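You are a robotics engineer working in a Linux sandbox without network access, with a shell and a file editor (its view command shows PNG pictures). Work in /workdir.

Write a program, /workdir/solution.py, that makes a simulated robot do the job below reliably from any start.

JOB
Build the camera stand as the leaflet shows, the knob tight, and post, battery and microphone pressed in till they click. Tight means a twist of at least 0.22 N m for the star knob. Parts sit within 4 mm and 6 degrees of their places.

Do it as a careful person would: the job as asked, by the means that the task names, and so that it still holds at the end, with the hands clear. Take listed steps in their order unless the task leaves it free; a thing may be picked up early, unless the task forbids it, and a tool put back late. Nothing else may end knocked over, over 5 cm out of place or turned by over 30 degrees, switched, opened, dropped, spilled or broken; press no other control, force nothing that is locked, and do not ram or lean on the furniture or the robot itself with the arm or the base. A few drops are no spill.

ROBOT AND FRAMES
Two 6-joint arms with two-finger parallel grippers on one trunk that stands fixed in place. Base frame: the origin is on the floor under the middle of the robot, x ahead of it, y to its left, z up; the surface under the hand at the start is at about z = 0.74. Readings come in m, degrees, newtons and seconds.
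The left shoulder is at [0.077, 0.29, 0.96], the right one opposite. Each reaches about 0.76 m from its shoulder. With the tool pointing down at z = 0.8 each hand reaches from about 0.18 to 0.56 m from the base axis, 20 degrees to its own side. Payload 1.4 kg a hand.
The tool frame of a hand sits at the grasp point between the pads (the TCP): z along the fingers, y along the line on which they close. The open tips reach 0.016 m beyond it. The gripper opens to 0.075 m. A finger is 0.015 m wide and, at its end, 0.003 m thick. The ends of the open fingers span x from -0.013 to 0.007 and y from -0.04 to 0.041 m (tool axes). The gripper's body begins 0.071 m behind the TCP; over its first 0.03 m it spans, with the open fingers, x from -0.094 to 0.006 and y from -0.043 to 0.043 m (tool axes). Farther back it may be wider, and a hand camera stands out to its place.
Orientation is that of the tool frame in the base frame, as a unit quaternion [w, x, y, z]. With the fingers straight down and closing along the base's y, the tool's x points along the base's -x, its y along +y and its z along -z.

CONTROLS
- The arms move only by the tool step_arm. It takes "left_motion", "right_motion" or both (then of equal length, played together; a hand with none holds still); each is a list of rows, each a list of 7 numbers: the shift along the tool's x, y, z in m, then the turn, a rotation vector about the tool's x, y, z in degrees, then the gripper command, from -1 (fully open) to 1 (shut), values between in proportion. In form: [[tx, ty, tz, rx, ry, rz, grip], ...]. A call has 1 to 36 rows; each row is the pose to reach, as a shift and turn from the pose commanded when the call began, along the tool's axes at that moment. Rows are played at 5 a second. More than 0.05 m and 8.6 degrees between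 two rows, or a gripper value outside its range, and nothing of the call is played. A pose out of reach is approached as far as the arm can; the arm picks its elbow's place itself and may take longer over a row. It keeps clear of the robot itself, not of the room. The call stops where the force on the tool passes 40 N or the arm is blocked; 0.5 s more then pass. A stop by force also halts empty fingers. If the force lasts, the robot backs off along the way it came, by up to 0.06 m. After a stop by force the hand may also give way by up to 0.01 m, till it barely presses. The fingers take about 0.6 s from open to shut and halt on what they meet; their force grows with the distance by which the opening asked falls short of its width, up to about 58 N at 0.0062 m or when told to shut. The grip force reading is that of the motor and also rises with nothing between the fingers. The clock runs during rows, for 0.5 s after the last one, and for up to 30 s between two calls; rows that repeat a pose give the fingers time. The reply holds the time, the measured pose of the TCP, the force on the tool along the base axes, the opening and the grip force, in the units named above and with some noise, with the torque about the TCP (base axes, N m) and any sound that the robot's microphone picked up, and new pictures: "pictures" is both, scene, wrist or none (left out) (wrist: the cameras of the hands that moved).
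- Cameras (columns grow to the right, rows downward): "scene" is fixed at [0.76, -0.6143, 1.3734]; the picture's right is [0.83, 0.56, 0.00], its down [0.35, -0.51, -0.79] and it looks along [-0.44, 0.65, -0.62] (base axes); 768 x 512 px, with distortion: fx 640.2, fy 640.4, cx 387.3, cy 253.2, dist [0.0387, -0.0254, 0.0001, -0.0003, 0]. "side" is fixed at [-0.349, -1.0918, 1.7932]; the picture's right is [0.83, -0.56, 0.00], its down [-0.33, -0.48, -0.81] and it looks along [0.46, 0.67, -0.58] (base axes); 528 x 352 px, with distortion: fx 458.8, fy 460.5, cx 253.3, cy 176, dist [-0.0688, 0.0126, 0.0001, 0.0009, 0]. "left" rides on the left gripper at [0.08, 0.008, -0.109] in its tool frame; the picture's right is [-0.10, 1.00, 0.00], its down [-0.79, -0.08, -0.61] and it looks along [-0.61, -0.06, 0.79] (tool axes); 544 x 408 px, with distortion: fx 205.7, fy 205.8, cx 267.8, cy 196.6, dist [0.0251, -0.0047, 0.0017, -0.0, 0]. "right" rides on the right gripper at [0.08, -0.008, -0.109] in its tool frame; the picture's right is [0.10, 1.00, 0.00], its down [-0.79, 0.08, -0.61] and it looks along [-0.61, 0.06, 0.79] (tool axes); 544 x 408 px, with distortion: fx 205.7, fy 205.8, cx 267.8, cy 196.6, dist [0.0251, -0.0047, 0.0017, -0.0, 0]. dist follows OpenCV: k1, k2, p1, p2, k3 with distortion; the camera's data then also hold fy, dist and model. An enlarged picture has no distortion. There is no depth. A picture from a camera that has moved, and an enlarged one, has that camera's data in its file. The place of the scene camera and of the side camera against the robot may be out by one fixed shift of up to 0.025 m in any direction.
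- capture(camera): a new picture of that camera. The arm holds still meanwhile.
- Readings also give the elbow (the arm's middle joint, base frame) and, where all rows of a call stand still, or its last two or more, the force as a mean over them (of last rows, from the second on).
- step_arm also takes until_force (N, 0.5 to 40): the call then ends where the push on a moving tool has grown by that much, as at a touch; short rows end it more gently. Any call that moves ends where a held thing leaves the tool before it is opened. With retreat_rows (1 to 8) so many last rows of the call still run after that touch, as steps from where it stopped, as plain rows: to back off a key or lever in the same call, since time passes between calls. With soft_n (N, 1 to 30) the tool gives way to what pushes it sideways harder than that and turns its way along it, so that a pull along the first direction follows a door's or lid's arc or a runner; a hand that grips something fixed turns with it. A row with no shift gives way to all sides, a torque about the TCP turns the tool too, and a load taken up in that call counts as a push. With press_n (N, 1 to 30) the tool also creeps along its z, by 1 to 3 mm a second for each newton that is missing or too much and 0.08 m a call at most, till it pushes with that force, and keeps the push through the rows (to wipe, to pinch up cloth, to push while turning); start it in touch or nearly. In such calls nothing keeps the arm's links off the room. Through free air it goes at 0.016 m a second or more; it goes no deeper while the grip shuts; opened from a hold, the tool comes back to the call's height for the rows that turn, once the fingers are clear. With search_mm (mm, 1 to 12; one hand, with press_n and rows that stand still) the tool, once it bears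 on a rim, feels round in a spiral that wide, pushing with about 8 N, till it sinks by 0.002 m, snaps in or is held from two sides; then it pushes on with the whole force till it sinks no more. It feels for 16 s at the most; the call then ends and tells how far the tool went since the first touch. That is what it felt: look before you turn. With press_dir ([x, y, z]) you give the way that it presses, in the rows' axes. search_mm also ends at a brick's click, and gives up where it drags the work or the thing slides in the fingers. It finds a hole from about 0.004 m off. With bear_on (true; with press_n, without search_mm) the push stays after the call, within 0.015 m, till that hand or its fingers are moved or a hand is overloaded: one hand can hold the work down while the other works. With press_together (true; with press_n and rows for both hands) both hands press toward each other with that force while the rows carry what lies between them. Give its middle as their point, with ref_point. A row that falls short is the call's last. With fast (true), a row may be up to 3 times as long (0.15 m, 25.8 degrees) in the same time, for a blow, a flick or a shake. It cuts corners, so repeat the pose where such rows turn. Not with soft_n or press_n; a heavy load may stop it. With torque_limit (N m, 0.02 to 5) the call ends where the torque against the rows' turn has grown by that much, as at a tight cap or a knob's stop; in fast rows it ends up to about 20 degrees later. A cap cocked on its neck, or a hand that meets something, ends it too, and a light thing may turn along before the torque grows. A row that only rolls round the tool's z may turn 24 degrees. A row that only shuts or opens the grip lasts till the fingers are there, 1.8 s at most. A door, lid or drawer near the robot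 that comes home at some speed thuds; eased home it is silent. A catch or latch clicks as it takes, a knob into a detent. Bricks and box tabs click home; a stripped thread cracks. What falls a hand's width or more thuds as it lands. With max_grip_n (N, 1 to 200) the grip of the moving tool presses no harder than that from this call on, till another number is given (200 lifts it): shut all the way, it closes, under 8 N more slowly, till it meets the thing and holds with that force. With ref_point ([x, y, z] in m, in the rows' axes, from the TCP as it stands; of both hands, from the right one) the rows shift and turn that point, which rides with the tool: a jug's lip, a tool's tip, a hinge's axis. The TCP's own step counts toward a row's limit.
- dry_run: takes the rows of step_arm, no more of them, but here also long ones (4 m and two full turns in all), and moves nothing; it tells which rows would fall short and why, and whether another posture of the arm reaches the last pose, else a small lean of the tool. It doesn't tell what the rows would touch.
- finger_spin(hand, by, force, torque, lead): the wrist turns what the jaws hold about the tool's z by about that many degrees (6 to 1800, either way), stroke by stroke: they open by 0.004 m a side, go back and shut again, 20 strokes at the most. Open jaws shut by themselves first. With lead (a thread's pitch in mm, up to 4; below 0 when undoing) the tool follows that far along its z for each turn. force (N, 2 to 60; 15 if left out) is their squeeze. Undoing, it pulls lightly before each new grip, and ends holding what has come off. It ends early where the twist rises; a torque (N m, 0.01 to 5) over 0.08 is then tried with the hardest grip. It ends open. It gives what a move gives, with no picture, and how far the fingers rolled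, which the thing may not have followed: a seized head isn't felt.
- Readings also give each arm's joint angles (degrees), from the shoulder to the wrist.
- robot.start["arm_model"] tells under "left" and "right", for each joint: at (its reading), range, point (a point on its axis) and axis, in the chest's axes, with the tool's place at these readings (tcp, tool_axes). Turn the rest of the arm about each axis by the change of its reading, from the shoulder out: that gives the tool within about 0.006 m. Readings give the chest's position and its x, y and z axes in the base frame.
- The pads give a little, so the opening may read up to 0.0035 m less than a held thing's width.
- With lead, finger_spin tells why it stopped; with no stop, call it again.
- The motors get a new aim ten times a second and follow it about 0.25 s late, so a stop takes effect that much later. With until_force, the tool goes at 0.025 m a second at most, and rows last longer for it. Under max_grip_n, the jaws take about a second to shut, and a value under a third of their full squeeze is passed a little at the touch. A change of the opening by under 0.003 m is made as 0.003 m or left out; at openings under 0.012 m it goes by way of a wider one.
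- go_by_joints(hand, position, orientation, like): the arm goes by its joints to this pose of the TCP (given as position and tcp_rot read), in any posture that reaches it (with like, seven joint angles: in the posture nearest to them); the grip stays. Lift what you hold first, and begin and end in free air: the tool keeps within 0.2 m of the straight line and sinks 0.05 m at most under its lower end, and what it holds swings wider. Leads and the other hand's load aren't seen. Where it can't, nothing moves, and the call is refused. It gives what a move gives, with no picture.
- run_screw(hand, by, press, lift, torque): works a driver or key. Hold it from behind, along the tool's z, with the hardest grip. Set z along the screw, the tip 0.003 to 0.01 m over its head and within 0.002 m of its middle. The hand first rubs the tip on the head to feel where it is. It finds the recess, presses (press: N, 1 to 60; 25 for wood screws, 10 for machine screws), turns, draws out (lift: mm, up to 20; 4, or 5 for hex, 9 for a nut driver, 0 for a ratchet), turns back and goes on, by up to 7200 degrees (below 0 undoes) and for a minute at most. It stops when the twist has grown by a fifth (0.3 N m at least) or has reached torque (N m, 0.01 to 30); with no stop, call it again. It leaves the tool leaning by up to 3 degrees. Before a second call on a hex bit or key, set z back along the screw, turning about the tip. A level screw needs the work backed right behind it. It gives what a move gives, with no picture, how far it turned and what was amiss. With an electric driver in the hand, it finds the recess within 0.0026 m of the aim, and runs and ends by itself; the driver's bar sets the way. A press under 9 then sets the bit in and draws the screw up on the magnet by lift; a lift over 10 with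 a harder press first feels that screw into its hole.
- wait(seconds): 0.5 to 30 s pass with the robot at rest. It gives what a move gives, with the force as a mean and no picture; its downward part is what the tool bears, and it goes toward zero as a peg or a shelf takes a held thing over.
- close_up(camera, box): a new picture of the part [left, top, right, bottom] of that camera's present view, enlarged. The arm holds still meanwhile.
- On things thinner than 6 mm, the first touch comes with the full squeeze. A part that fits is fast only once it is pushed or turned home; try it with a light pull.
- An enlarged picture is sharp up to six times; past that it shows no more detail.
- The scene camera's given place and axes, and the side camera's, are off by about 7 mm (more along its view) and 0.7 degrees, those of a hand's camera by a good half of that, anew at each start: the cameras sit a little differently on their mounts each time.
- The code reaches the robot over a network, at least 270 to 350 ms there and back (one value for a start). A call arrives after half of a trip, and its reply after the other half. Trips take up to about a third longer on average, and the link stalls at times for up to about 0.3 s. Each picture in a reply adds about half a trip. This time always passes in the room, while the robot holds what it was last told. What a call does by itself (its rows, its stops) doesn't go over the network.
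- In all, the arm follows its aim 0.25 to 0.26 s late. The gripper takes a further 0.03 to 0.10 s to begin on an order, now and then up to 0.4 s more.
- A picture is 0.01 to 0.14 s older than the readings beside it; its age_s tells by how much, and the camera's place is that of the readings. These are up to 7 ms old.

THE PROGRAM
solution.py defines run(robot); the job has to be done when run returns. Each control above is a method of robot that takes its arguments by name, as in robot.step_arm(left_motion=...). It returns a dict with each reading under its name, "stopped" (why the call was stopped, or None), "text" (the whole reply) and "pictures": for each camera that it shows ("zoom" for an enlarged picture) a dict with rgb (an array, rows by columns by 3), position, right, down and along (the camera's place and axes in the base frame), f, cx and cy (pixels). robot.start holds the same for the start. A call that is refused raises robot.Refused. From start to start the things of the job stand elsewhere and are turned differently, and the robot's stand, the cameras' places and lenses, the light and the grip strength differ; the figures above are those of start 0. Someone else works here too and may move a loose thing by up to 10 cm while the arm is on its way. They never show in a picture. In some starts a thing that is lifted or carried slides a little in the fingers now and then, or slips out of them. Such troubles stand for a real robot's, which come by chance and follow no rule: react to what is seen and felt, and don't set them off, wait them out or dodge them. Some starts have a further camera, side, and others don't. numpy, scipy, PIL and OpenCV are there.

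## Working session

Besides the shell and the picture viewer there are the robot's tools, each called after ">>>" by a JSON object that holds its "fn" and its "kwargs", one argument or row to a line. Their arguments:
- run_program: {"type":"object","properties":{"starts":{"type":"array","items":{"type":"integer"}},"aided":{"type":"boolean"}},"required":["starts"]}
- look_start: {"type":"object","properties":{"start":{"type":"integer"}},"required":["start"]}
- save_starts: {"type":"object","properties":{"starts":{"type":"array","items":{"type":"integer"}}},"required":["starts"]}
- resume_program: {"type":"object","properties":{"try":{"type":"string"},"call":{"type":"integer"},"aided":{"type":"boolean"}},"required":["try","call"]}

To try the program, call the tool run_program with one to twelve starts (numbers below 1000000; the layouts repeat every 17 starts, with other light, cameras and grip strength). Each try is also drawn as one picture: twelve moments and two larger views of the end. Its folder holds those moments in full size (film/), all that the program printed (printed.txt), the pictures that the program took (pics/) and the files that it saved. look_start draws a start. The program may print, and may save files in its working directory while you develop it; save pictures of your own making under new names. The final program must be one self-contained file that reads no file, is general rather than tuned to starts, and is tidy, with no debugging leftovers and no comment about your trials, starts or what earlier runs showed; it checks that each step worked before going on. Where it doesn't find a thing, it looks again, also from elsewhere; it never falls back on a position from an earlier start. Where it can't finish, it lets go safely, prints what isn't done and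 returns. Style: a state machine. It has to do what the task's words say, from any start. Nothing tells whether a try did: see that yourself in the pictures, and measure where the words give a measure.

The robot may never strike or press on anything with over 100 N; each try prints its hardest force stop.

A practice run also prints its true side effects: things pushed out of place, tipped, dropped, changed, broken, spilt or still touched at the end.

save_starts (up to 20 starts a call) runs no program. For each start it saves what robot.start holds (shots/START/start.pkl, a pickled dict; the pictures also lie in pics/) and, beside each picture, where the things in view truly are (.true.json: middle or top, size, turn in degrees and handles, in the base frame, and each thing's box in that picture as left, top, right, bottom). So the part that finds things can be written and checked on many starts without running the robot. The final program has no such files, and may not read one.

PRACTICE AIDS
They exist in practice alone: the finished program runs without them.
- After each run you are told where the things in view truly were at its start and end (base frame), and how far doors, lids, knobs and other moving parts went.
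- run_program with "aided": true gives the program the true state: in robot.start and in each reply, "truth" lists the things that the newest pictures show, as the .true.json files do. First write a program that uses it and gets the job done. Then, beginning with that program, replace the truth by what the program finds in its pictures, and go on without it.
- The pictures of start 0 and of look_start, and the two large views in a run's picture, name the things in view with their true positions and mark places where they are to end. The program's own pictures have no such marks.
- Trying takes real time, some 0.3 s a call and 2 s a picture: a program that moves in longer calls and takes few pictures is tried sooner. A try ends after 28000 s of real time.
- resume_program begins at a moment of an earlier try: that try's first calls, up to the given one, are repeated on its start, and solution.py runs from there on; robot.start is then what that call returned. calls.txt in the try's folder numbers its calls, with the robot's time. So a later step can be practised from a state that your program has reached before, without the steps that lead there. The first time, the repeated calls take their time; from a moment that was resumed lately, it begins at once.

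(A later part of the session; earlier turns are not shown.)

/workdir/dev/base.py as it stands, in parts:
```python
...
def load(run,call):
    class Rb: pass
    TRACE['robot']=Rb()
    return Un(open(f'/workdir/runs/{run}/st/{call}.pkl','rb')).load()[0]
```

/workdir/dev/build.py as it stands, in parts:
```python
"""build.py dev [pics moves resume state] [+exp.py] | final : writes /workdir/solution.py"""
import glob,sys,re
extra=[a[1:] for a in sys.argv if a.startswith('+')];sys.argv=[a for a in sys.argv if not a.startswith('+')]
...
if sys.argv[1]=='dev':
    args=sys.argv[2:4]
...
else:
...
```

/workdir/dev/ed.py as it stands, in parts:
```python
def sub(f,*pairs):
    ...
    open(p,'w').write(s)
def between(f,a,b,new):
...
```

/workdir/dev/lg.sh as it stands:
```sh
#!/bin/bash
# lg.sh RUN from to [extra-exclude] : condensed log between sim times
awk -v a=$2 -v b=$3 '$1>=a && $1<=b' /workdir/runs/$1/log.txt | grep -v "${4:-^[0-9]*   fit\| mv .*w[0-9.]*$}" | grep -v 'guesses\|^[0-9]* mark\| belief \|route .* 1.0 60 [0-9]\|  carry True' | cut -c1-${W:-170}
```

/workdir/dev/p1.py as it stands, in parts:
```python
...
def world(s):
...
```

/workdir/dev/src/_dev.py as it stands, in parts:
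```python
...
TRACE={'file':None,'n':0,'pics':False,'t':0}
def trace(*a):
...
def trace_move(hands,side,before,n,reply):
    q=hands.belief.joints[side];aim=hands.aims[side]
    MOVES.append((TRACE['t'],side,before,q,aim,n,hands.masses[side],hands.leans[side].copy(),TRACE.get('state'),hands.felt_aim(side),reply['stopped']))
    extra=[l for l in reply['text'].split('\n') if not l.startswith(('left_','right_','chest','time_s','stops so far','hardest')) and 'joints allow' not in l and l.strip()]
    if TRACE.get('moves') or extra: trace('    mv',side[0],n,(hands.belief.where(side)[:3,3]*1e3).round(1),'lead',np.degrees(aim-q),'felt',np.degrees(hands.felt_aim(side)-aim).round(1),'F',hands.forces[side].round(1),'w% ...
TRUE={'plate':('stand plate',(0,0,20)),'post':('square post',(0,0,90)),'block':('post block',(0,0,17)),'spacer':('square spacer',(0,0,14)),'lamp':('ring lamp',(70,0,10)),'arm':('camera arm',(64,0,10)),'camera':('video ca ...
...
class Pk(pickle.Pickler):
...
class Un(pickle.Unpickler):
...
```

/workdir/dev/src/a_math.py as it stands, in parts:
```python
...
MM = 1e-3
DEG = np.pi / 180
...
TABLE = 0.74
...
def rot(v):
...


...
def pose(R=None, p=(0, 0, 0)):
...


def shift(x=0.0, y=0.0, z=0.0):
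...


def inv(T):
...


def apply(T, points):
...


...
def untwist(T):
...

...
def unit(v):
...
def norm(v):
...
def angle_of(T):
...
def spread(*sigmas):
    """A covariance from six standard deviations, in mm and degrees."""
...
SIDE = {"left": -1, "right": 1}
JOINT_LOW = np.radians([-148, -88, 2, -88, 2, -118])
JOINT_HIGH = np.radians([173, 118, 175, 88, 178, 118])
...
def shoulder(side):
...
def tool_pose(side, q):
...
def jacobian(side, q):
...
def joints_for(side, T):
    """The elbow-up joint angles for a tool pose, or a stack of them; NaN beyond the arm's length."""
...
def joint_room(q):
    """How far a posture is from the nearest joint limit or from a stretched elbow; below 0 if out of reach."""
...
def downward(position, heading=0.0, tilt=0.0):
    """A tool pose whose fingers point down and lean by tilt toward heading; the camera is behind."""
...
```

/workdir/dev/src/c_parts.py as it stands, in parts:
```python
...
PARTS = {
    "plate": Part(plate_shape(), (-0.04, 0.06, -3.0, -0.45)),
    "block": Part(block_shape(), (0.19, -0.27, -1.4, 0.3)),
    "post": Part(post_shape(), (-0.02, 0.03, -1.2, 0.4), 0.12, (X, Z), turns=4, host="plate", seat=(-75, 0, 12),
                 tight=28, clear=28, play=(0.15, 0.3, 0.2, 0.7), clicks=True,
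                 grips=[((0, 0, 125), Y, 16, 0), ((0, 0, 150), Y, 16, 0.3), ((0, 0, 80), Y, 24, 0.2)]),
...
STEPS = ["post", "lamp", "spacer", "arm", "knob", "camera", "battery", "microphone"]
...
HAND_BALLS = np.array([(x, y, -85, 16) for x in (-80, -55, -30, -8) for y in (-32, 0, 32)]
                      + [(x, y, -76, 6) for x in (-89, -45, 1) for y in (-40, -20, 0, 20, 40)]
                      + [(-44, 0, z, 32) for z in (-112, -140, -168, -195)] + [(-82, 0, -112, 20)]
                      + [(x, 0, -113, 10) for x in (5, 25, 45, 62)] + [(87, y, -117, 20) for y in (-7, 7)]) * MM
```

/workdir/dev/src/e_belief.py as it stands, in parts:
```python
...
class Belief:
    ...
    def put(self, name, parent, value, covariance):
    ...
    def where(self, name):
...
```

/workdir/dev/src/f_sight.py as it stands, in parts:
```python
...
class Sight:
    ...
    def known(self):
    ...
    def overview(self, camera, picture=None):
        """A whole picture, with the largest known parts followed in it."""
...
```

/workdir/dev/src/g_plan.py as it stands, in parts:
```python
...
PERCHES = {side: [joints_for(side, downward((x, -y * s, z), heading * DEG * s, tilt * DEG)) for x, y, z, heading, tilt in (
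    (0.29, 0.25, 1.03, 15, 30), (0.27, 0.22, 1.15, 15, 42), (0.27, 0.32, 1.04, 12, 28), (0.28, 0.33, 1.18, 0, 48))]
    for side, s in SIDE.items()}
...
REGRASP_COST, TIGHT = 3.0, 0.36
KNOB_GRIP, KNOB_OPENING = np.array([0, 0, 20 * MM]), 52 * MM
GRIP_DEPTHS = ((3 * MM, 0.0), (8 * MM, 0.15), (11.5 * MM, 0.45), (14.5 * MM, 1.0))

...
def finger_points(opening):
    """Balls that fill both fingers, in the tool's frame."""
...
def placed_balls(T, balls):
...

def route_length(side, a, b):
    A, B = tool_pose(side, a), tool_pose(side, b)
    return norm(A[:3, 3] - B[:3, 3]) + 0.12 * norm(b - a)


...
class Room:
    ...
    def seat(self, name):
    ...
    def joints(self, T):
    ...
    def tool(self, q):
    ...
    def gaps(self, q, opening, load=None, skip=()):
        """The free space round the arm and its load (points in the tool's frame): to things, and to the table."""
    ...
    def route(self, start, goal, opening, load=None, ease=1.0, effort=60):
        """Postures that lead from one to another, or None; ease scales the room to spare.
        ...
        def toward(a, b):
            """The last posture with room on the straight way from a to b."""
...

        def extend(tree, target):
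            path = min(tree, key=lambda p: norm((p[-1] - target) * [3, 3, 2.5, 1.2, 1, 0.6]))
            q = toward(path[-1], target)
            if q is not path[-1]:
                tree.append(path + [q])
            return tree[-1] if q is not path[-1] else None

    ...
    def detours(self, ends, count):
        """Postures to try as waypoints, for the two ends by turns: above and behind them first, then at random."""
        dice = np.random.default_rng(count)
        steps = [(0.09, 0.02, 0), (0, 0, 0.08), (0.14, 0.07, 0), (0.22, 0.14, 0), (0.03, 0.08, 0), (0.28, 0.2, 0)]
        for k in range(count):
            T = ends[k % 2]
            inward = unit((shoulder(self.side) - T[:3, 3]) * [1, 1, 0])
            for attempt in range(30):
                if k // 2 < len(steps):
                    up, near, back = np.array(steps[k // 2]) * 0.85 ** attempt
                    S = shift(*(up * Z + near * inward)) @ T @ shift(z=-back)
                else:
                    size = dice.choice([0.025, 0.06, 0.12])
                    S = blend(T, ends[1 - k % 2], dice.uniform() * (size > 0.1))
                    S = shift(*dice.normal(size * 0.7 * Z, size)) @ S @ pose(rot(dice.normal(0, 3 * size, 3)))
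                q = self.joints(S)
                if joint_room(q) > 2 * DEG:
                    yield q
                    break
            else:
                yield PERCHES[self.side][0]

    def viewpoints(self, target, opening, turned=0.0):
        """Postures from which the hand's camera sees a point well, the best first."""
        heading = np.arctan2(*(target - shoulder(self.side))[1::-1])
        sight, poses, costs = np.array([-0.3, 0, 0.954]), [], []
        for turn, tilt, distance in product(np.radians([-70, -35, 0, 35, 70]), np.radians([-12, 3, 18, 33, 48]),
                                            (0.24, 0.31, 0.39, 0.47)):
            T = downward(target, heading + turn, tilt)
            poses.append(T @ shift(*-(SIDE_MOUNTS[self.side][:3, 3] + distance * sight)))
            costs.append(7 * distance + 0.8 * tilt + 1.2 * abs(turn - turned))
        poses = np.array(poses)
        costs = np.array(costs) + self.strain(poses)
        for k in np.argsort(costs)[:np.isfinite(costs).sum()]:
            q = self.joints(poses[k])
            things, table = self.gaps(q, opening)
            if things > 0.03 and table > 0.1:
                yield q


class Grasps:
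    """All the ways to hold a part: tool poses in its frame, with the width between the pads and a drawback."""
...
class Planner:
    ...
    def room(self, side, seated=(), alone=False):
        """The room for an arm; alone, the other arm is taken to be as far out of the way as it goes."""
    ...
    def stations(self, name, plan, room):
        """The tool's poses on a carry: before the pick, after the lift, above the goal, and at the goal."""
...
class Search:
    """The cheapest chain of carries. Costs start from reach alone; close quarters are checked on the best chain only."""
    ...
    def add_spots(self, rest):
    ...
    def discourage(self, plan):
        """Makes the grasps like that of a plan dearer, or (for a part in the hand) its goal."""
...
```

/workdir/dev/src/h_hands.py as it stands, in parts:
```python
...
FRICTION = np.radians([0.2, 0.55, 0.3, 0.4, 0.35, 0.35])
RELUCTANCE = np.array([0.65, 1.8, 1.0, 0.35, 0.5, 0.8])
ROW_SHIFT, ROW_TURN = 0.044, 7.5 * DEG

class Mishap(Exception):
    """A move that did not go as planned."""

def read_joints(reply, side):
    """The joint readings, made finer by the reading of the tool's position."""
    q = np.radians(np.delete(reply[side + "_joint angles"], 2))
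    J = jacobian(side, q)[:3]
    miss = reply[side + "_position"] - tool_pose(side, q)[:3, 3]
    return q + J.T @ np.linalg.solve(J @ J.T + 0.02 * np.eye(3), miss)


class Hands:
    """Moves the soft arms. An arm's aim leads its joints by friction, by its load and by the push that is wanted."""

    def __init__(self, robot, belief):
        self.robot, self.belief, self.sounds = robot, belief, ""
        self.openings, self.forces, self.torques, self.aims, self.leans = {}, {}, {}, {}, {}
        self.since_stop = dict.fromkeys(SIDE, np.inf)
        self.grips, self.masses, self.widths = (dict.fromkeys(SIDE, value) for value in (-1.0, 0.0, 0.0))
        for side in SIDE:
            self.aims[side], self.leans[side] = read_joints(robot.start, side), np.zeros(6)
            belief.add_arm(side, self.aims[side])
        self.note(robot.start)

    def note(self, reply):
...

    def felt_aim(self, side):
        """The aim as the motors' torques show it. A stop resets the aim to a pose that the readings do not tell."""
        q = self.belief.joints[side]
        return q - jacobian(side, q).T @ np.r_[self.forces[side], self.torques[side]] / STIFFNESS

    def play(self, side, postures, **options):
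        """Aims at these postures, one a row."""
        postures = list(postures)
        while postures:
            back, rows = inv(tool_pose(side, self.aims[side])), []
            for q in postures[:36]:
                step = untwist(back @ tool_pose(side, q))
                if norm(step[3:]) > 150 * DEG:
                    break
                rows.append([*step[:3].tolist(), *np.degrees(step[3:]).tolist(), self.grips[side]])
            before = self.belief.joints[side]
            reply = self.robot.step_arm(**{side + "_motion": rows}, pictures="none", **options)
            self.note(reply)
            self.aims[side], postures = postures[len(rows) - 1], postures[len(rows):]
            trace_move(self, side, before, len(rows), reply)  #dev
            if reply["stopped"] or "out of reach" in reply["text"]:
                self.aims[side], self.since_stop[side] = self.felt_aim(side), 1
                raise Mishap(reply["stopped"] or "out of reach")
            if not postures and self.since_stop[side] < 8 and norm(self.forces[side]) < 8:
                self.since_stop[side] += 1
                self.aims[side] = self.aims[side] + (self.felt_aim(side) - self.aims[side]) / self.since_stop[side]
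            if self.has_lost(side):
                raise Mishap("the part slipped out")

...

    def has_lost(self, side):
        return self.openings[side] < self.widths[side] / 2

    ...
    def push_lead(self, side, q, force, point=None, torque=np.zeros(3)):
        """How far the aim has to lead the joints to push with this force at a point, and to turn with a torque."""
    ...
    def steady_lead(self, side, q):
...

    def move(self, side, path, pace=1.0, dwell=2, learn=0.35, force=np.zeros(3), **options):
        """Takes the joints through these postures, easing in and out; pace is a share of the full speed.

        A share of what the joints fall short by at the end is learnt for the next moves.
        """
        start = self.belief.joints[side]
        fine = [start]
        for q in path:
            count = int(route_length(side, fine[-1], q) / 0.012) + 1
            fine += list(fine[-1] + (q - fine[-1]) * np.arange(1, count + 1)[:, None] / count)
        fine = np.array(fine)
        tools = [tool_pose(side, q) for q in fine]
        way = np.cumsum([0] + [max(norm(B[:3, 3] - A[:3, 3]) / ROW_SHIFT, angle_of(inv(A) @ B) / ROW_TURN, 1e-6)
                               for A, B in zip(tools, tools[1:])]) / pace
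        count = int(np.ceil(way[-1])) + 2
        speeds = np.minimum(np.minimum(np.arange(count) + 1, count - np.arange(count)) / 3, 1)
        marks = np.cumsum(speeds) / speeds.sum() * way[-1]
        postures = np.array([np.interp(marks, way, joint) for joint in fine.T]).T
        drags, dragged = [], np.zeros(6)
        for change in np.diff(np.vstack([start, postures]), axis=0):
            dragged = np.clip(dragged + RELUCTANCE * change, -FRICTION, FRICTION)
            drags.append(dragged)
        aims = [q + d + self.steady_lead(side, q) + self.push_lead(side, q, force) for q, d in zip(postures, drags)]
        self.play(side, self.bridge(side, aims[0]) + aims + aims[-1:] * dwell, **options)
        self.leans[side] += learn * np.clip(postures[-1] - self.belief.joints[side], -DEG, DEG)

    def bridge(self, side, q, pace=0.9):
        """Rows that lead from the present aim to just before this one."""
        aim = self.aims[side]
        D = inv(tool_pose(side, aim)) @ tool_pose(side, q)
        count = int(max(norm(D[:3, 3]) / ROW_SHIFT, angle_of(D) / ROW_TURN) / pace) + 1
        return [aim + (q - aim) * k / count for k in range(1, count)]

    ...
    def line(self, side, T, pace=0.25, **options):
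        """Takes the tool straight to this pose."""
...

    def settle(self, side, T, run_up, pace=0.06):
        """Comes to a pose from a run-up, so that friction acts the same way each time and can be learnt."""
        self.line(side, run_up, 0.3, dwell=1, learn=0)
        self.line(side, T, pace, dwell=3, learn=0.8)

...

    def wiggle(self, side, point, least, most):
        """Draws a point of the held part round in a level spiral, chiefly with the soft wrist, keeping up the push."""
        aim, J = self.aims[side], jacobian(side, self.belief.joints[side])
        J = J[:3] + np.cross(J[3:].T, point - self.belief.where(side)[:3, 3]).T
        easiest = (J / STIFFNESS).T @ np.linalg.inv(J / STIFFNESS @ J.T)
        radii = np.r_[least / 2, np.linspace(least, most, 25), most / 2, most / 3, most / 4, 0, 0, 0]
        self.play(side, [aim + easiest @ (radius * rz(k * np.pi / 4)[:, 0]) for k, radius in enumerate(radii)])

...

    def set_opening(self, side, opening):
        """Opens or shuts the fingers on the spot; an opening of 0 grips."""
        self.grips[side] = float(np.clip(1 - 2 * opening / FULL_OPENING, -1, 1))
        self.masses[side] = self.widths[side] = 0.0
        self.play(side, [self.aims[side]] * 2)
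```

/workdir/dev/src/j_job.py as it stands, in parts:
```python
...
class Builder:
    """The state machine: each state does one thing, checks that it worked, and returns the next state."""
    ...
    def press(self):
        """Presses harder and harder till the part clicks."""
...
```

```bash
cd /workdir/dev; cat > x3.py <<'E'

def _exp(self):
    h = self.hands
    rng = np.random.default_rng(1); out = []
    for s, y in (('left', 1), ('right', -1)):
        for (x, yy, z, hd, tl) in ((0.55, 0.25, 0.97, -5, 40), (0.42, 0.1, 0.98, -25, 20), (0.33, 0.22, 0.9, -10, 5)):
            q0 = joints_for(s, downward((x, yy*y, z), hd*DEG*y, tl*DEG))
            for kind, amp0, amp1, n, hold in (('a', 2.0, 0.6, 8, 2), ('b', 3.0, 0.8, 14, 1), ('c', 1.6, 0.7, 6, 2)):
                bias = np.zeros(6); errs = []
                for rep in range(4):
                    q = q0 + rng.normal(0, 0.5*DEG, 6) * (rep % 2 == 0) if rep % 2 == 0 else q
                    if rep % 2 == 0:
                        h.move(s, [q + rng.normal(0, 1.5*DEG, 6)], 0.8, dwell=0, learn=0); h.move(s, [q], 0.3, dwell=0, learn=0)
                    rows = [q + bias + (-1)**k * a * FRICTION for k, a in enumerate(np.linspace(amp0, amp1, n)) for _ in range(hold)]
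                    h.play(s, rows + [q + bias]*2)
                    e = self.belief.joints[s] - q
                    d = (tool_pose(s, self.belief.joints[s])[:3, 3] - tool_pose(s, q)[:3, 3])*1e3
                    errs.append('%.1f' % norm(d)); out.append((s, x, kind, rep, e.copy(), bias.copy(), d)); bias = bias - e
                trace(s, x, kind, errs, np.degrees(out[-4][4]), np.degrees(bias))
        h.move(s, [PERCHES[s][1]], 0.8)
    pickle.dump(out, open('dither.pkl', 'wb'))
Builder.exp = _exp
E
ls ../runs/014_start1/st | sort -n | head -3; python3 build.py dev False False 014_start5:$(ls ../runs/014_start5/st | sort -n | head -1 | cut -d. -f1) exp +x3.py; ls ../runs/014_start5/st | sort -n | head -1; grep belief ../runs/014_start5/log.txt | head -1
```

```text
16.pkl
31.pkl
33.pkl
2677 lines
39.pkl
28 belief plate [477.0, 37.0, 760.0] -96 block [555.0, 188.0, 757.0] -88 post [588.0, 189.0, 838.0] -88 lamp [631.0, 7.0, 750.0] -95 spacer [673.0, 171.0, 754.0] -16 arm [329.0, 51.0, 750.0] 110 knob [421.0, 183.0, 753.0] -11 camera [553.0, -200.0, 780.0] 152 battery [432.0, -156.0, 750.0] 126 microphone [546.0, 234.0, 751.0] 8
```

```bash
cd /workdir/dev; python3 build.py dev False False 014_start1:16 exp +x3.py
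```

```text
2677 lines
```

>>> {"fn": "resume_program", "kwargs": {
  "try": "014_start1",
  "call": 16
}}

```text
start 1: the program ran to its end; ended at 441 s after 146 calls; force stops 0; side effects: none; picture: runs/017_start1/film.png
truly, at the start (base frame, m): stand plate middle [0.439, 0.068, 0.76], turned -89.0 degrees; ring lamp middle [0.581, 0.158, 0.75], turned 93.0 degrees; square spacer middle [0.287, 0.274, 0.754], turned 108.0 degrees; camera arm middle [0.291, 0.051, 0.75], turned 82.0 degrees; video camera middle [0.587, -0.118, 0.78], turned -48.0 degrees; square post middle [0.581, 0.353, 0.838], turned -86.0 degrees; star knob middle [0.392, 0.23, 0.753], turned -75.0 degrees; camera battery middle [0.374, -0.082, 0.75], turned 89.0 degrees; microphone middle [0.388, 0.329, 0.75], turned 81.0 degrees; swap box left lid wing middle [0.324, -0.351, 0.741], turned to 0.0 degrees (shut 90.0, open 0.0); swap box left back ear middle [0.314, -0.466, 0.741], turned to 0.0 degrees (shut 90.0, open 0.0); swap box lid middle [0.44, -0.354, 0.741], turned to 0.0 degrees (shut 90.0, open 0.0); swap box back wall middle [0.44, -0.465, 0.741], turned to -0.0 degrees (shut 90.0, open 0.0); post block middle [0.548, 0.351, 0.757], turned -86.0 degrees; swap box lid flap middle [0.44, -0.248, 0.741], turned to 0.0 degrees (shut 90.0, open 0.0); swap box left side middle [0.314, -0.582, 0.741], turned to 0.0 degrees (shut 90.0, open 0.0)
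truly, at the end (base frame, m): stand plate middle [0.439, 0.068, 0.76], turned -89.0 degrees; ring lamp middle [0.581, 0.158, 0.75], turned 93.0 degrees; square spacer middle [0.287, 0.274, 0.754], turned 108.0 degrees; camera arm middle [0.291, 0.051, 0.75], turned 82.0 degrees; video camera middle [0.587, -0.118, 0.78], turned -48.0 degrees; square post middle [0.581, 0.353, 0.838], turned -86.0 degrees; star knob middle [0.392, 0.23, 0.753], turned -75.0 degrees; camera battery middle [0.374, -0.082, 0.75], turned 89.0 degrees; microphone middle [0.388, 0.329, 0.75], turned 81.0 degrees; swap box left lid wing middle [0.324, -0.351, 0.741], turned to 0.0 degrees (shut 90.0, open 0.0); swap box lid flap middle [0.44, -0.248, 0.741], turned to 0.0 degrees (shut 90.0, open 0.0)
truly, parts that move: swap box left lid wing turns from 90 (shut) to 0 (open) degrees: 0 at the start, 0 to 0 on the way, 0 at the end; swap box left back ear turns from 90 (shut) to 0 (open) degrees: 0 at the start, 0 to 0 on the way, 0 at the end; swap box lid turns from 90 (shut) to 0 (open) degrees: 0 at the start, 0 to 0 on the way, 0 at the end; swap box back wall turns from 90 (shut) to 0 (open) degrees: -0 at the start, -0 to -0 on the way, -0 at the end; swap box lid flap turns from 90 (shut) to 0 (open) degrees: 0 at the start, 0 to 0 on the way, 0 at the end; swap box left side turns from 90 (shut) to 0 (open) degrees: 0 at the start, 0 to 0 on the way, 0 at the end; swap box right lid wing turns from 90 (shut) to 0 (open) degrees: 0 at the start, 0 to 0 on the way, 0 at the end; swap box right back ear turns from 90 (shut) to 0 (open) degrees: 0 at the start, 0 to 0 on the way, 0 at the end
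```

```bash
cd /workdir; cut -c1-200 runs/017_start1/log.txt
```

```text
0 == _exp post call 16
49 left 0.55 a ['1.1', '1.3', '1.4', '1.9'] [ 0.02  0.13 -0.08 -0.13 -0.16  0.13] [-0.17 -0.15  0.04  0.15 -0.11 -0.06]
71 left 0.55 b ['1.5', '2.3', '2.3', '1.6'] [-0.09  0.2  -0.02 -0.18 -0.04 -0.05] [-0.02  0.04 -0.02 -0.05 -0.09  0.1 ]
92 left 0.55 c ['0.9', '3.5', '2.9', '3.8'] [-0.06  0.22 -0.28  0.2   0.01 -0.19] [-0.12 -0.1   0.2   0.02  0.05  0.  ]
117 left 0.42 a ['0.7', '1.5', '2.3', '1.4'] [-0.09 -0.12  0.11 -0.03 -0.07 -0.02] [-0.15 -0.32  0.32 -0.21 -0.15 -0.07]
140 left 0.42 b ['0.8', '2.2', '1.6', '0.4'] [ 0.05  0.02  0.04 -0.15 -0.01  0.21] [-0.14 -0.01 -0.31  0.29 -0.08 -0.24]
161 left 0.42 c ['1.4', '0.7', '2.0', '1.3'] [ 0.02  0.17 -0.11 -0.11 -0.21  0.14] [-0.07  0.18  0.06 -0.02  0.11  0.08]
186 left 0.33 a ['2.1', '2.1', '2.2', '2.8'] [ 0.12  0.46 -0.28 -0.16  0.07 -0.1 ] [ 0.04  0.16 -0.12 -0.27 -0.09 -0.11]
208 left 0.33 b ['0.9', '1.5', '1.1', '1.2'] [ 0.02 -0.09  0.02  0.19 -0.01 -0.15] [ 0.08  0.24 -0.12 -0.07 -0.    0.01]
230 left 0.33 c ['0.6', '0.5', '1.8', '1.0'] [-0.01  0.05 -0.05 -0.1  -0.05 -0.06] [-0.03  0.17 -0.09 -0.15 -0.12 -0.15]
258 right 0.55 a ['1.2', '1.2', '1.0', '2.8'] [ 0.    0.27 -0.31  0.02  0.04 -0.12] [-0.15 -0.01  0.22 -0.12 -0.02 -0.09]
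281 right 0.55 b ['1.6', '1.2', '1.5', '1.2'] [-0.13  0.05  0.16 -0.12 -0.03 -0.04] [-0.04  0.08 -0.15  0.19  0.13 -0.05]
301 right 0.55 c ['2.1', '1.2', '2.3', '1.3'] [-0.09 -0.21  0.64 -0.37 -0.27 -0.09] [-0.18 -0.14 -0.08  0.21 -0.23  0.  ]
326 right 0.42 a ['1.2', '2.0', '2.5', '1.8'] [ 0.09  0.05 -0.32  0.27  0.09  0.25] [-0.01  0.45 -0.76  0.5   0.03  0.13]
348 right 0.42 b ['0.8', '1.5', '1.4', '1.4'] [ 0.11  0.27 -0.34  0.2   0.16  0.06] [-0.04 -0.11 -0.2   0.28 -0.05 -0.06]
369 right 0.42 c ['2.3', '2.4', '1.7', '1.4'] [-0.03  0.26  0.09 -0.31 -0.1  -0.05] [ 0.18 -0.16  0.28 -0.17  0.11  0.05]
395 right 0.33 a ['1.1', '1.8', '1.7', '0.7'] [ 0.09 -0.04  0.04 -0.26  0.05  0.24] [ 0.17 -0.25  0.17  0.17  0.03  0.18]
417 right 0.33 b ['1.6', '2.0', '2.6', '2.0'] [-0.13  0.04 -0.37  0.27 -0.11 -0.09] [-0.01 -0.04  0.11  0.12 -0.01 -0.04]
438 right 0.33 c ['1.7', '2.0', '0.3', '1.3'] [-0.1  -0.23  0.62 -0.56 -0.2  -0.01] [-0.24 -0.07 -0.09  0.38 -0.16 -0.29]
441 cpu 2 real 350 rss 93
```

```bash
cd /workdir/dev; cat > b2.py <<'E'
from base import *
o=pickle.load(open('/workdir/runs/017_start1/dither.pkl','rb'))
for kind in 'abc':
    R=np.array([np.degrees(e-b) for s,x,k,rep,e,b,d in o if k==kind]).reshape(6,4,6)
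    print(kind,'mean',R.mean((0,1)),'between',R.mean(1).std(0),'within',np.sqrt(R.var(1,ddof=1).mean(0)))
R=np.array([np.degrees(e-b) for s,x,k,rep,e,b,d in o]).reshape(6,12,6);print(R.mean(1));print(np.corrcoef((R-R.mean(1,keepdims=True)).reshape(-1,6).T))
print(R[2].T)
E
python3 b2.py; grep -n "def joints_for" -A32 src/a_math.py
```

```text
a mean [ 0.01  0.04 -0.01 -0.07 -0.01  0.01] between [0.04 0.1  0.11 0.1  0.03 0.04] within [0.13 0.18 0.27 0.22 0.09 0.16]
b mean [ 0.02 -0.02  0.08 -0.06  0.02  0.02] between [0.03 0.08 0.14 0.1  0.04 0.04] within [0.11 0.13 0.24 0.2  0.08 0.11]
c mean [ 0.01  0.    0.12 -0.17 -0.04 -0.04] between [0.04 0.11 0.19 0.16 0.05 0.04] within [0.11 0.18 0.27 0.2  0.14 0.14]
[[ 0.03  0.07  0.04 -0.1   0.02 -0.01]
 [ 0.05 -0.02  0.06 -0.06 -0.04  0.03]
 [ 0.03 -0.05  0.03  0.    0.01  0.  ]
 [ 0.   -0.01  0.18 -0.19 -0.02 -0.05]
 [-0.    0.    0.04 -0.09 -0.   -0.01]
 [-0.02  0.04  0.01 -0.17 -0.02 -0.  ]]
[[ 1.    0.05 -0.02 -0.11  0.52  0.65]
 [ 0.05  1.   -0.65  0.21  0.15 -0.01]
 [-0.02 -0.65  1.   -0.79 -0.13 -0.02]
 [-0.11  0.21 -0.79  1.    0.08 -0.04]
 [ 0.52  0.15 -0.13  0.08  1.    0.42]
 [ 0.65 -0.01 -0.02 -0.04  0.42  1.  ]]
[[ 0.12  0.25 -0.13 -0.04  0.02  0.2   0.06 -0.08 -0.01  0.02 -0.05  0.03]
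 [ 0.46 -0.03  0.13 -0.16 -0.09 -0.05 -0.24 -0.24  0.05 -0.   -0.26 -0.17]
 [-0.28  0.22  0.02  0.12  0.02 -0.16  0.17  0.12 -0.05  0.07 -0.02  0.09]
 [-0.16 -0.28 -0.27  0.27  0.19  0.15 -0.01  0.07 -0.1  -0.14  0.17  0.15]
 [ 0.07  0.02 -0.05  0.09 -0.01  0.11 -0.14  0.   -0.05 -0.02 -0.04  0.12]
 [-0.1   0.31 -0.14  0.11 -0.15  0.19  0.09 -0.01 -0.06 -0.11 -0.24  0.15]]
147:def joints_for(side, T):
148-    """The elbow-up joint angles for a tool pose, or a stack of them; NaN beyond the arm's length."""
149-    s = SIDE[side]
150-    x, z = T[..., :3, 0], T[..., :3, 2]
151-    wrist = T[..., :3, 3] - 0.044 * x - 0.1663 * z - shoulder(side)
152-    heading = np.arctan2(wrist[..., 1], wrist[..., 0])
153-    cos, sin = np.cos(heading), np.sin(heading)
154-    pitch = wrap(np.arctan2(cos * z[..., 0] + sin * z[..., 1], z[..., 2]) - 2.6) + 2.6
155-    q5 = np.arccos(np.clip(s * (cos * z[..., 1] - sin * z[..., 0]), -1, 1))
156-    out = np.hypot(wrist[..., 0], wrist[..., 1]) - 0.02 - 0.074 * np.sin(pitch)
157-    up = wrist[..., 2] - 0.074 * np.cos(pitch)
158-    c = (out * out + up * up - UPPER_ARM ** 2 - FOREARM ** 2) / (2 * UPPER_ARM * FOREARM)
159-    elbow = np.arccos(np.where(np.abs(c) <= 1, c, np.nan))
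160-    q2 = np.arctan2(out, up) - np.arctan2(FOREARM * np.sin(elbow), UPPER_ARM + FOREARM * c)
161-    q3 = elbow + FOREARM_BEND
162-    ahead, across = cos * x[..., 0] + sin * x[..., 1], cos * x[..., 1] - sin * x[..., 0]
163-    level, upward = ahead * np.cos(pitch) - x[..., 2] * np.sin(pitch), ahead * np.sin(pitch) + x[..., 2] * np.cos(pitch)
164-    q6 = np.arctan2(s * np.sin(q5) * across - np.cos(q5) * upward, level)
165-    return np.stack([s * heading, q2, q3, pitch - q2 - q3, q5, q6], -1)
166-
167-
168-def joint_room(q):
169-    """How far a posture is from the nearest joint limit or from a stretched elbow; below 0 if out of reach."""
170-    room = np.minimum(np.minimum(q - JOINT_LOW, JOINT_HIGH - q).min(-1), (q[..., 2] - FOREARM_BEND - 12 * DEG) / 2)
171-    return np.nan_to_num(room, nan=-1.0)
172-
173-
174-def downward(position, heading=0.0, tilt=0.0):
175-    """A tool pose whose fingers point down and lean by tilt toward heading; the camera is behind."""
176-    return pose(rz(heading) @ ry(-tilt) @ np.diag([-1.0, 1, -1]), position)
```

```bash
cd /workdir/dev; cp -r src src_bak2; cat ed.py; cat > r1.py <<'E'
"""collect hard routing problems"""
from p1 import *
probs=[]
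def collect(P,n,tag,count=3):
    if n not in P.grasps: P.grasps[n]=Grasps(PARTS[n])
    S=Search(P,n,None,(),False)
    for r in PARTS[n].rests[:1]: S.add_spots(r)
    for _ in range(count):
        best=S.best()
        if best is None: break
        p=best[1]
        if p.spot is not None:
            P.belief.put(n,None,p.spot,spread(1,1,1,1,1,1));S=Search(P,n,None,(),False);continue
        rm=P.room(p.side,(),True);before,lifted,above,_=rm.joints(np.array(P.stations(n,p,rm)));del rm.things[n]
        probs.append((tag,rm,lifted,above,p.width,apply(inv(p.grasp),PARTS[n].skin)));S.discourage(p)
b=load('014_start0',505);collect(b.planner,'microphone','run0',4)
G={}
for s in range(17):
    b,P=world(s);P.grasps=G
    for n in STEPS[:-1]: b.put(n,None,P.room('left').seat(n),spread(1,1,1,1,1,1))
    collect(P,'microphone',s)
with open('probs.pkl','wb') as f: Pk(f).dump(probs)
print(len(probs))
E
cat > r2.py <<'E'
from base import *
probs=Un(open('probs.pkl','rb')).load();out=[];t=time.time()
for tag,rm,a,b,w,load in probs:
    r=rm.route(a,b,w,load,TIGHT,int(sys.argv[1]));out.append(f'{tag}:{rm.last_route[1] if r else "X"}'+(f'/{len(r)}' if r else ''))
print(*out,'%.0fs'%(time.time()-t))
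E
python3 r1.py; python3 r2.py 500
```

```text
def sub(f,*pairs):
    p='/workdir/dev/src/'+f;s=open(p).read()
    for a,b in zip(pairs[::2],pairs[1::2]):
        assert s.count(a)==1,(f,s.count(a),a[:80]);s=s.replace(a,b)
    open(p,'w').write(s)
def between(f,a,b,new):
    p='/workdir/dev/src/'+f;s=open(p).read();assert s.count(a)==1,(f,s.count(a),a);i=s.index(a);j=s.index(b,i) if b else len(s)
    open(p,'w').write(s[:i]+new+s[j:])
41
run0:78/4 run0:78/4 run0:41/3 run0:78/4 0:146/4 0:150/7 1:7/2 1:10/4 2:1/3 2:1/3 3:100/4 3:100/4 3:238/5 4:1/2 4:1/3 5:8/3 5:8/3 6:15/2 6:X 6:15/2 7:120/4 7:6/3 8:52/4 8:52/4 9:11/2 9:11/2 10:181/5 10:181/5 10:X 11:1/2 11:1/2 12:62/3 12:62/3 13:52/4 13:52/4 14:1/2 14:1/2 15:11/3 15:11/3 16:172/4 16:172/4 28s
```

```bash
cd /workdir/dev; python3 - <<'E'
from ed import *
between('g_plan.py','        def extend(tree, target):','    def viewpoints','''        def extend(tree, path, target):
            q = toward(path[-1], target)
            if q is not path[-1]:
                tree.append(path + [q])
                return tree[-1]

        self.last_route = ends, 0  #dev
        if toward(start, goal) is goal:
            return [goal]
        trees, dice = [[[start]], [[goal]]], np.random.default_rng(effort)
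        promise = [[min(gap, 0.04)] for _, gap, _ in ends]
        for k in range(effort):
            near, far = trees[k % 2], trees[1 - k % 2]
            at = 0 if k < 2 * len(DETOURS) else int(np.argmax(promise[k % 2]))
            promise[k % 2][at] -= DECAY
            grown = extend(near, near[at], self.detour(self.tool(near[at][-1]), k // 2, dice))
            met = grown and extend(far, min(far, key=lambda p: norm((p[-1] - grown[-1]) * [3, 3, 2.5, 1.2, 1, 0.6])), grown[-1])
            if met and met[-1] is grown[-1]:
                self.last_route = ends, k  #dev
                return shortened(grown + met[-2::-1] if k % 2 == 0 else met + grown[-2::-1], toward)
            for tree, merits in zip(trees, promise):
                merits += [min(self.gaps(path[-1], opening, load)[0], 0.04) - DEPTH * len(path) for path in tree[len(merits):]]
        return None

    def detour(self, T, k, dice):
        """The k-th posture to try as a waypoint from a tool pose: above and behind it first, then at random."""
        inward = unit((shoulder(self.side) - T[:3, 3]) * [1, 1, 0])
        for attempt in range(30):
            if k < len(DETOURS):
                up, near, back = np.array(DETOURS[k]) * 0.85 ** attempt
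                S = shift(*(up * Z + near * inward)) @ T @ shift(z=-back)
            else:
                size = dice.choice(SIZES)
                S = shift(*dice.normal(size * RISE * Z, size)) @ T @ pose(rot(dice.normal(0, TURN * size, 3)))
            q = self.joints(S)
            if joint_room(q) > 2 * DEG:
                return q
        return PERCHES[self.side][0]

''')
sub('g_plan.py','def route_length(','''def shortened(path, toward):
    """A path's postures after the first, with the corners cut as far as the straight ways have room."""
    path = [a + (b - a) * share for a, b in zip(path, path[1:]) for share in (0, 1 / 3, 2 / 3)] + path[-1:]
    short, at = [], 0
    while at < len(path) - 1:
        at = next(j for j in range(len(path) - 1, at, -1) if j == at + 1 or toward(path[at], path[j]) is path[j])
        short.append(path[at])
    return short


def route_length(''','GRIP_DEPTHS = (','''DETOURS = ((0.09, 0.02, 0), (0, 0, 0.08), (0.14, 0.07, 0), (0.22, 0.14, 0), (0.03, 0.08, 0), (0.28, 0.2, 0))
DECAY, DEPTH, SIZES, RISE, TURN = 0.002, 0.001, [0.04, 0.1], 0.5, 2
GRIP_DEPTHS = (''')
E
cat > r2.py <<'E'
from base import *
import base
probs=Un(open('probs.pkl','rb')).load();seen=set();P=[]
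for p in probs:
    key=tuple(p[3].round(3))
    if key not in seen: seen.add(key);P.append(p)
for cfg in sys.argv[1:]:
  base.DECAY,base.DEPTH,base.SIZES,base.RISE,base.TURN=eval(cfg);out=[];t=time.time()
  for tag,rm,a,b,w,load in P:
    for e in (300,301):
      r=rm.route(a,b,w,load,TIGHT,e);out.append(rm.last_route[1] if r else 300)
  out=np.array(out);print(cfg,'mean %.0f'%out.mean(),'>100:',(out>100).sum(),'X',(out==300).sum(),'of',len(out),'%.0fs'%(time.time()-t),[P[i//2][0] for i in np.flatnonzero(out==300)],flush=True)
E
python3 r2.py '.002,.001,[.04,.1],.5,2' '.001,.001,[.04,.1],.5,2' '.001,.002,[.1],.3,1' & python3 r2.py '.0005,.0,[.04,.1],.5,2' '.002,.0,[.06,.15],.5,3' '.001,.001,[.03,.08],.7,1'; wait
```

```text
.0005,.0,[.04,.1],.5,2 mean 16 >100: 0 X 0 of 56 26s []
.002,.001,[.04,.1],.5,2 mean 16 >100: 0 X 0 of 56 27s []
.001,.001,[.04,.1],.5,2 mean 20 >100: 1 X 0 of 56 24s []
.002,.0,[.06,.15],.5,3 mean 13 >100: 0 X 0 of 56 26s []
.001,.002,[.1],.3,1 mean 19 >100: 2 X 0 of 56 32s []
.001,.001,[.03,.08],.7,1 mean 30 >100: 3 X 1 of 56 39s [10]
```

```bash
cd /workdir/dev; python3 - <<'E'
from ed import *
sub('g_plan.py','DECAY, DEPTH, SIZES, RISE, TURN = 0.002, 0.001, [0.04, 0.1], 0.5, 2\n','','-= DECAY','-= MM',' - DEPTH * len(path) for',' for','dice.choice(SIZES)','dice.choice([0.06, 0.15])','size * RISE * Z','size / 2 * Z','TURN * size','3 * size')
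E
cat > ins.py <<'E'
import sys,glob,re
for f in sorted(sum((glob.glob(f'/workdir/runs/{p}/log.txt') for p in sys.argv[1:]),[])):
    o=f.split('/')[3]+' ';
    for l in open(f):
        w=l.split()
        if len(w)<2: continue
        if w[1]=='==' and w[2]=='choose': o+=' |'+w[3][:2]+' '
        if w[1]=='pick' : o+='p'
        if w[1]=='==' and w[2]=='set_down': o+='D'
        if w[1]=='==' and w[2]=='align': o+='A'
        if w[1]=='sunk': v=[float(x) for x in re.findall(r'-?[\d.]+(?:e-?\d+)?',l.split('[')[1])];o+='S%.0f'%((v[0]**2+v[1]**2)**.5)
        if w[1]=='wiggled': o+='w'
        if w[1]=='!!': o+='!'
        if w[1]=='DONE': o+=' DONE '+w[0]
    print(re.sub(r'(\|.. )(.*?)(?= \|)',lambda m:m.group(0),o))
E
python3 ins.py '014*'
```

```text
014_start0  |po pAS0 |la ppp! |la pAS1 |sp ppAS0 |ar p! |ar pppAS4wwAS1 |kn ppAS1 |ca pppAS1 |ba pppAS0 |mi p! |mi pppD |mi p! |mi pD |mi pD |mi pD |mi pD |mi ! |mi ! |mi ! |mi !
014_start1  |po ppp! |po pAS0 |la ppp! |la ppp! |la ppp! |la pD |la pAS1 |sp pAS1w |ar ppAS1w |kn pAS1 |ca ! |ca pAS0 |ba pAS1 |mi pD |mi ppAS1wwAS4ww DONE 1090
014_start4  |po pppAS2w!AS1!!!AAS4!!
014_start5  |po pAS0 |la ppAS1w |sp pAS3ww |ar ppAS1 |kn ppAS1 |ca pAS1 |ba ppAS1 |mi pD |mi pAS1 DONE 884
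014_start7  |po pAS1 |la ! |la pAS1w |sp pAS1 |ar pppAS0 |kn pAS1w |ca pppD |ca pAS1 |ba pAS1 |mi pppD |mi pAS0 DONE 1052
014_start8  |sp  |po pppAS1 |la pAAS3wwAS5wwAS4wwAAS5ww!AS3wwAS4wwAS4wwAS3ww!AS4wwAS3wwAS2wwAS5ww!AS2wwAS1w |sp ! |sp ! |sp ! |sp ! |sp ! |sp !
```

```bash
cd /workdir; W=150 dev/lg.sh 014_start1 141 165 'xxx' | sed 's/felt.*\] F/F/' | head -24; grep -h 'stopped in' runs/014_start5/log.txt | sed 's/.*stopped/stopped/' | head -3; ls runs/014_start1/ov | sed -n '40,75p' | tr '\n' ' '
```

```text
143     mv l 2 [574.6 110.3 799.5] lead [-0.02 -0.46 -0.99  0.54 -0.13  0.11] F [ 0.1 -0.1 -0.9] w44.5
145     mv l 7 [575.9 131.  805.1] lead [-0.09  0.35  0.64 -0.77 -0.37 -0.01] F [-2.7 -0.4  1.2] w44.5
145   fit 47 left plate OK  s0.64 n583 seen0.79 sur1.0 tint0.68 c0.00 [ 0.2 -0.3  1.3] [-0.2  0.1  0.1] 
145   fit 48 left lamp OK  s0.83 n309 seen0.60 sur0.7 tint0.97 c0.00 [-0.2 -0.1 -0.1] [ 0.  -0.  -0.1] 
145   fit 49 scene lamp OK  s0.63 n490 seen0.84 sur0.5 tint0.88 c0.00 [-0. -0.  0.] [-0. -0.  0.] 
149     mv l 8 [576.2 112.6 777.5] lead [ 0.28  1.41 -1.85  1.03 -0.09  0.11] F [-3.3  0.5  1.1] w44.5
149   fit 50 left lamp OK  s0.83 n268 seen0.51 sur0.3 tint0.69 c0.00 [-0.2 -0.  -0.3] [ 0.   0.1 -0. ] 
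153     mv l 10 [582.1  93.7 766.9] lead [ 0.32  1.37  0.16 -0.7   0.22 -0.29] F [0.1 0.8 2.8] w44.5
153   shifted lamp lamp
153   fit 51 left lamp OK  s0.85 n223 seen0.43 sur1.9 tint0.85 c0.00 [ 4.4 -8.  -0.3] [0.1 0.  0.2] 
153 pick miss [ -0.57   0.09 -11.84] [ 0.49  0.35 -0.08]
155     mv l 4 [577.   95.2 767.6] lead [-0.18 -0.04 -0.34  0.16  0.27 -0.32] F [-5.9 -0.2  1.6] w44.5
158     mv l 8 [583.6  89.7 765.6] lead [ 0.45  2.2  -0.16 -1.6   0.31 -0.21] F [-3.8  1.7  4.9] w44.7
158   shifted lamp lamp
158   fit 52 left lamp OK  s0.88 n215 seen0.42 sur1.4 tint0.83 c0.00 [ 4.4 -4.6 -0.5] [0.1 0.1 1.1] 
158 pick miss [ -1.88   4.17 -11.52] [-0.57  0.08  0.4 ]
160     mv l 4 [585.1  89.9 768.1] lead [-0.08  0.1   0.17 -0.41  0.4   0.23] F [-2.  -0.1  0.6] w44.5
163     mv l 8 [593.6  85.4 766.3] lead [ 0.72  2.08  1.43 -2.55  0.71 -0.35] F [0.1 1.8 7.4] w44.7
163   shifted lamp lamp
163   fit 53 left lamp OK  s0.88 n214 seen0.42 sur1.7 tint0.84 c0.00 [ 6.8 -4.1 -0.5] [0.1 0.1 1.5] 
163 pick miss [ -1.26   2.63 -12.03] [-0.31  0.52  0.92]
163 !! MISHAP the hand does not get to the lamp
163 == recover lamp call 98
040.jpg 041.jpg 042.jpg 043.jpg 044.jpg 045.jpg 046.jpg 047.jpg 048.jpg 049.jpg 050.jpg 051.jpg 052.jpg 053.jpg 054.jpg 055.jpg 056.jpg 057.jpg 058.jpg 059.jpg 060.jpg 061.jpg 062.jpg 063.jpg 064.jpg 065.jpg 066.jpg 067.jpg 068.jpg 069.jpg 070.jpg 071.jpg 072.jpg 073.jpg 074.jpg 075.jpg 
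```

```bash
cd /workdir; python3 tile.py view/v.png 2 520 runs/014_start1/ov/{048,049,050,051}.jpg
```

```text
(no output)
```

View /workdir/view/v.png

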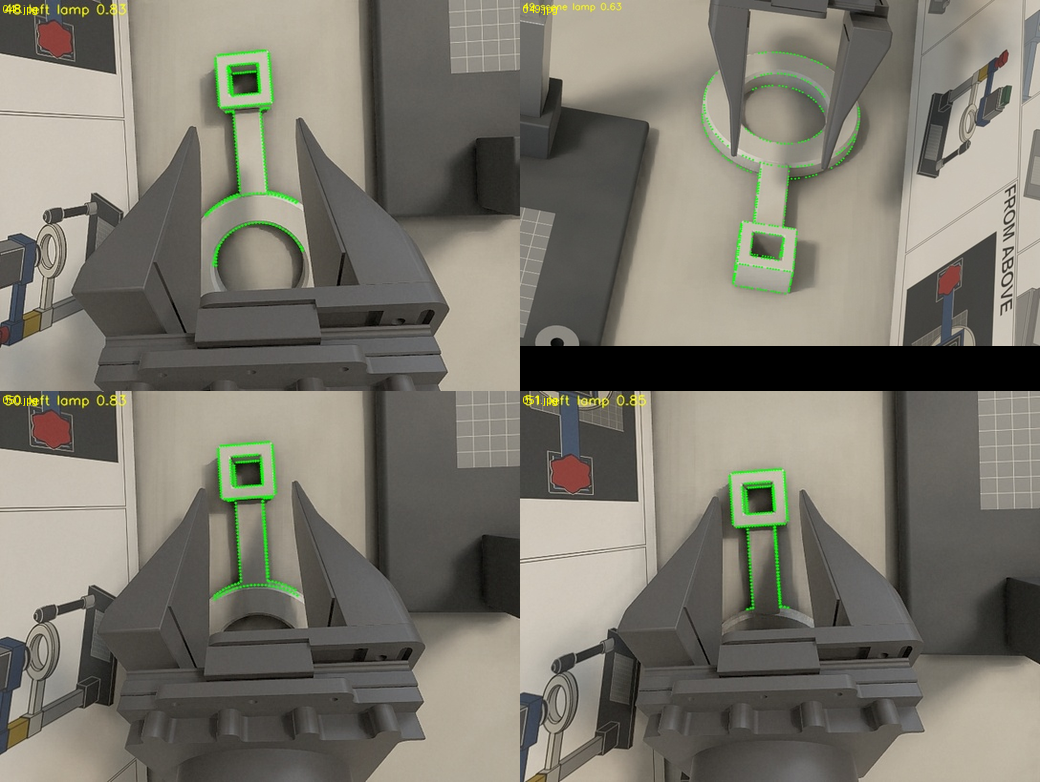

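```bash
cd /workdir/dev; grep -h 'stopped in' ../runs/014_start[057]/log.txt | sed 's/.*stopped/stopped/' | sort | uniq -c | sort -rn | head -3; python3 - <<'E'
from ed import *
between('h_hands.py','    def felt_aim(','    def play(','''    def reset_aim(self, side):
        """A stop leaves the aim at a pose that is not told; a move by joints to the present pose makes it known."""
        reply = self.robot.wait(seconds=0.6)
        self.note(reply)
        self.aims[side] = self.belief.joints[side]
        position, orientation, like = ([float(v) for v in reply[side + key]]
                                       for key in ("_position", "_tcp_rot", "_joint angles"))
        with suppress(self.robot.Refused):
            self.note(self.robot.go_by_joints(hand=side, position=position, orientation=orientation, like=like))

''')
between('h_hands.py','                self.aims[side], self.since_stop[side] = self.felt_aim','    def has_lost','''                self.reset_aim(side)
                raise Stop(reply["stopped"] or "out of reach")
            if self.has_lost(side):
                raise Mishap("the part slipped out")

''')
sub('h_hands.py','        self.since_stop = dict.fromkeys(SIDE, np.inf)\n','','''def read_joints''','''class Stop(Mishap):
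    """A move that the robot ended early."""


def read_joints''')
between('h_hands.py','    def move(self','    def bridge(','''    def move(self, side, path, pace=1.0, rock=False, force=np.zeros(3), **options):
        """Takes the joints through these postures, easing in and out; pace is a share of the full speed.

        Friction is made up for by a lead in the way that each joint goes, or more finely (rock) by a sway
        of the aim that dies away at the end. What then remains is a steady error, and is partly learnt.
        """
        start = self.belief.joints[side]
        postures = timed(side, [start] + list(path), pace)
        if rock:
            sizes = np.r_[np.full(len(postures), 2.8), np.linspace(2.8, 0.8, 10), 0]
            postures = np.vstack([postures, postures[[-1] * 11]])
            leads = (sizes * (-1) ** np.arange(len(sizes)))[:, None] * quiet_sway(side, postures[-1])
        else:
            leads = [np.zeros(6)]
            for change in np.diff(np.vstack([start, postures]), axis=0):
                leads.append(np.clip(leads[-1] + RELUCTANCE * change, -FRICTION, FRICTION))
            leads = leads[1:]
        aims = [q + lead + self.steady_lead(side, q) + self.push_lead(side, q, force) for q, lead in zip(postures, leads)]
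        self.play(side, self.bridge(side, aims[0]) + aims + aims[-1:] * (1 if rock else 2), **options)
        error = postures[-1] - self.belief.joints[side]
        if rock and np.abs(error).max() < DEG:
            self.leans[side] += 0.2 * error

''')
sub('h_hands.py','''class Hands:''','''def timed(side, path, pace):
    """A path's postures at each row, at a share of the full speed and easing in and out."""
    fine = [path[0]]
    for q in path[1:]:
        count = int(route_length(side, fine[-1], q) / 0.012) + 1
        fine += list(fine[-1] + (q - fine[-1]) * np.arange(1, count + 1)[:, None] / count)
    tools = [tool_pose(side, q) for q in fine]
    way = np.cumsum([0] + [max(norm(B[:3, 3] - A[:3, 3]) / ROW_SHIFT, angle_of(inv(A) @ B) / ROW_TURN, 1e-6)
                           for A, B in zip(tools, tools[1:])]) / pace
    count = int(np.ceil(way[-1])) + 2
    speeds = np.minimum(np.minimum(np.arange(count) + 1, count - np.arange(count)) / 3, 1)
    marks = np.cumsum(speeds) / speeds.sum() * way[-1]
    return np.array([np.interp(marks, way, joint) for joint in np.transpose(fine)]).T


def quiet_sway(side, q):
    """A sway of each joint by its friction, in the directions that move the tool least."""
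    sways = FRICTION * list(product([1], *[(1, -1)] * 5))
    return sways[np.argmin(np.linalg.norm(sways @ jacobian(side, q)[:3].T * [1, 1, 1.5], axis=1))]


class Hands:''')
between('h_hands.py','    def settle(','    def wiggle(','')
sub('h_hands.py','''    def set_opening(''','''    def press(self, side, point, force):
        """One stroke that leans down on a point of the held part with up to this force, and eases off again."""
        q = self.belief.joints[side]
        rest, lead = q + self.steady_lead(side, q), self.push_lead(side, q, -Z, point)
        force = min(force, MOST_LEAD / np.abs(lead[:3]).max())
        rise = list(np.linspace(2, force, int(force / 2.5)))
        aims = [np.clip(rest + f * lead, JOINT_LOW + DEG, JOINT_HIGH - DEG) for f in rise + [force] * 3 + rise[::-1] + [2]]
        self.play(side, self.bridge(side, aims[0], 0.5) + aims)

    def set_opening(''','ROW_SHIFT, ROW_TURN = 0.044, 7.5 * DEG','ROW_SHIFT, ROW_TURN, MOST_LEAD = 0.044, 7.5 * DEG, 10 * DEG')
sub('_dev.py',",TRACE.get('state'),hands.felt_aim(side),reply['stopped']))",",TRACE.get('state'),None,reply['stopped']))","'felt',np.degrees(hands.felt_aim(side)-aim).round(1),","")
E
head -20 src/a_math.py; cat > x4.py <<'E'

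def _exp(self):
    h, b, s = self.hands, self.belief, 'right'
    h.set_opening(s, 0.0445)
    pts = lambda: np.vstack([finger_points(0.0445), HAND_BALLS])
    for hd, tl in ((60, -30), (60, -42), (60, -50), (60, -58), (60, -66), (-10, 52), (-10, 60), (-10, 68)):
        T = downward((0.40, -0.27, 0) if tl < 0 else (0.52, -0.3, 0), hd*DEG, tl*DEG)
        B = placed_balls(T, pts()); T = shift(z=TABLE - (B[:, 2]-B[:, 3]).min()) @ T
        try:
            h.move(s, [h.joints(s, shift(z=0.09) @ T)], 0.5)
            self.sight.overview(s)
            h.line(s, shift(z=0.025) @ T, 0.3, rock=True); e0 = untwist(inv(shift(z=0.025) @ T) @ b.where(s))
            h.line(s, shift(z=-0.008) @ T, 0.06, rock=True)
            W = b.where(s); B = placed_balls(W, pts()); k = np.argmin(B[:, 2]-B[:, 3])
            trace('tilt', tl, 'free err', e0[:3]*1e3, 'down', W[:3, :3].T @ -Z, 'h %.1f' % ((W[2, 3]-TABLE)*1e3), 'model gap %.1f' % ((B[k, 2]-B[k, 3]-TABLE)*1e3), pts()[k]*1e3, h.forces[s], h.torques[s])
            h.line(s, shift(z=0.09) @ T, 0.4)
        except Mishap as e: trace(tl, e)
Builder.exp = _exp
E
grep 'choose lamp' ../runs/014_start1/log.txt | head -1
```

```text
      9 stopped in row 3 (right hand): the torque grew by the amount asked; the commanded pose is now the measured one
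      7 stopped in row 4 (right hand): the torque grew by the amount asked; the commanded pose is now the measured one
      2 stopped in row 8 (right hand): the torque grew by the amount asked; the commanded pose is now the measured one
from itertools import product

import cv2
import numpy as np
from scipy.spatial import ConvexHull
from scipy.spatial.transform import Rotation

MM = 1e-3
DEG = np.pi / 180
X, Y, Z = np.eye(3)
TABLE = 0.74


# ---------------------------------------------------------------- geometry

def rot(v):
    return cv2.Rodrigues(np.asarray(v, float).reshape(3))[0]


def rotvec(R):
109 == choose lamp call 66
```

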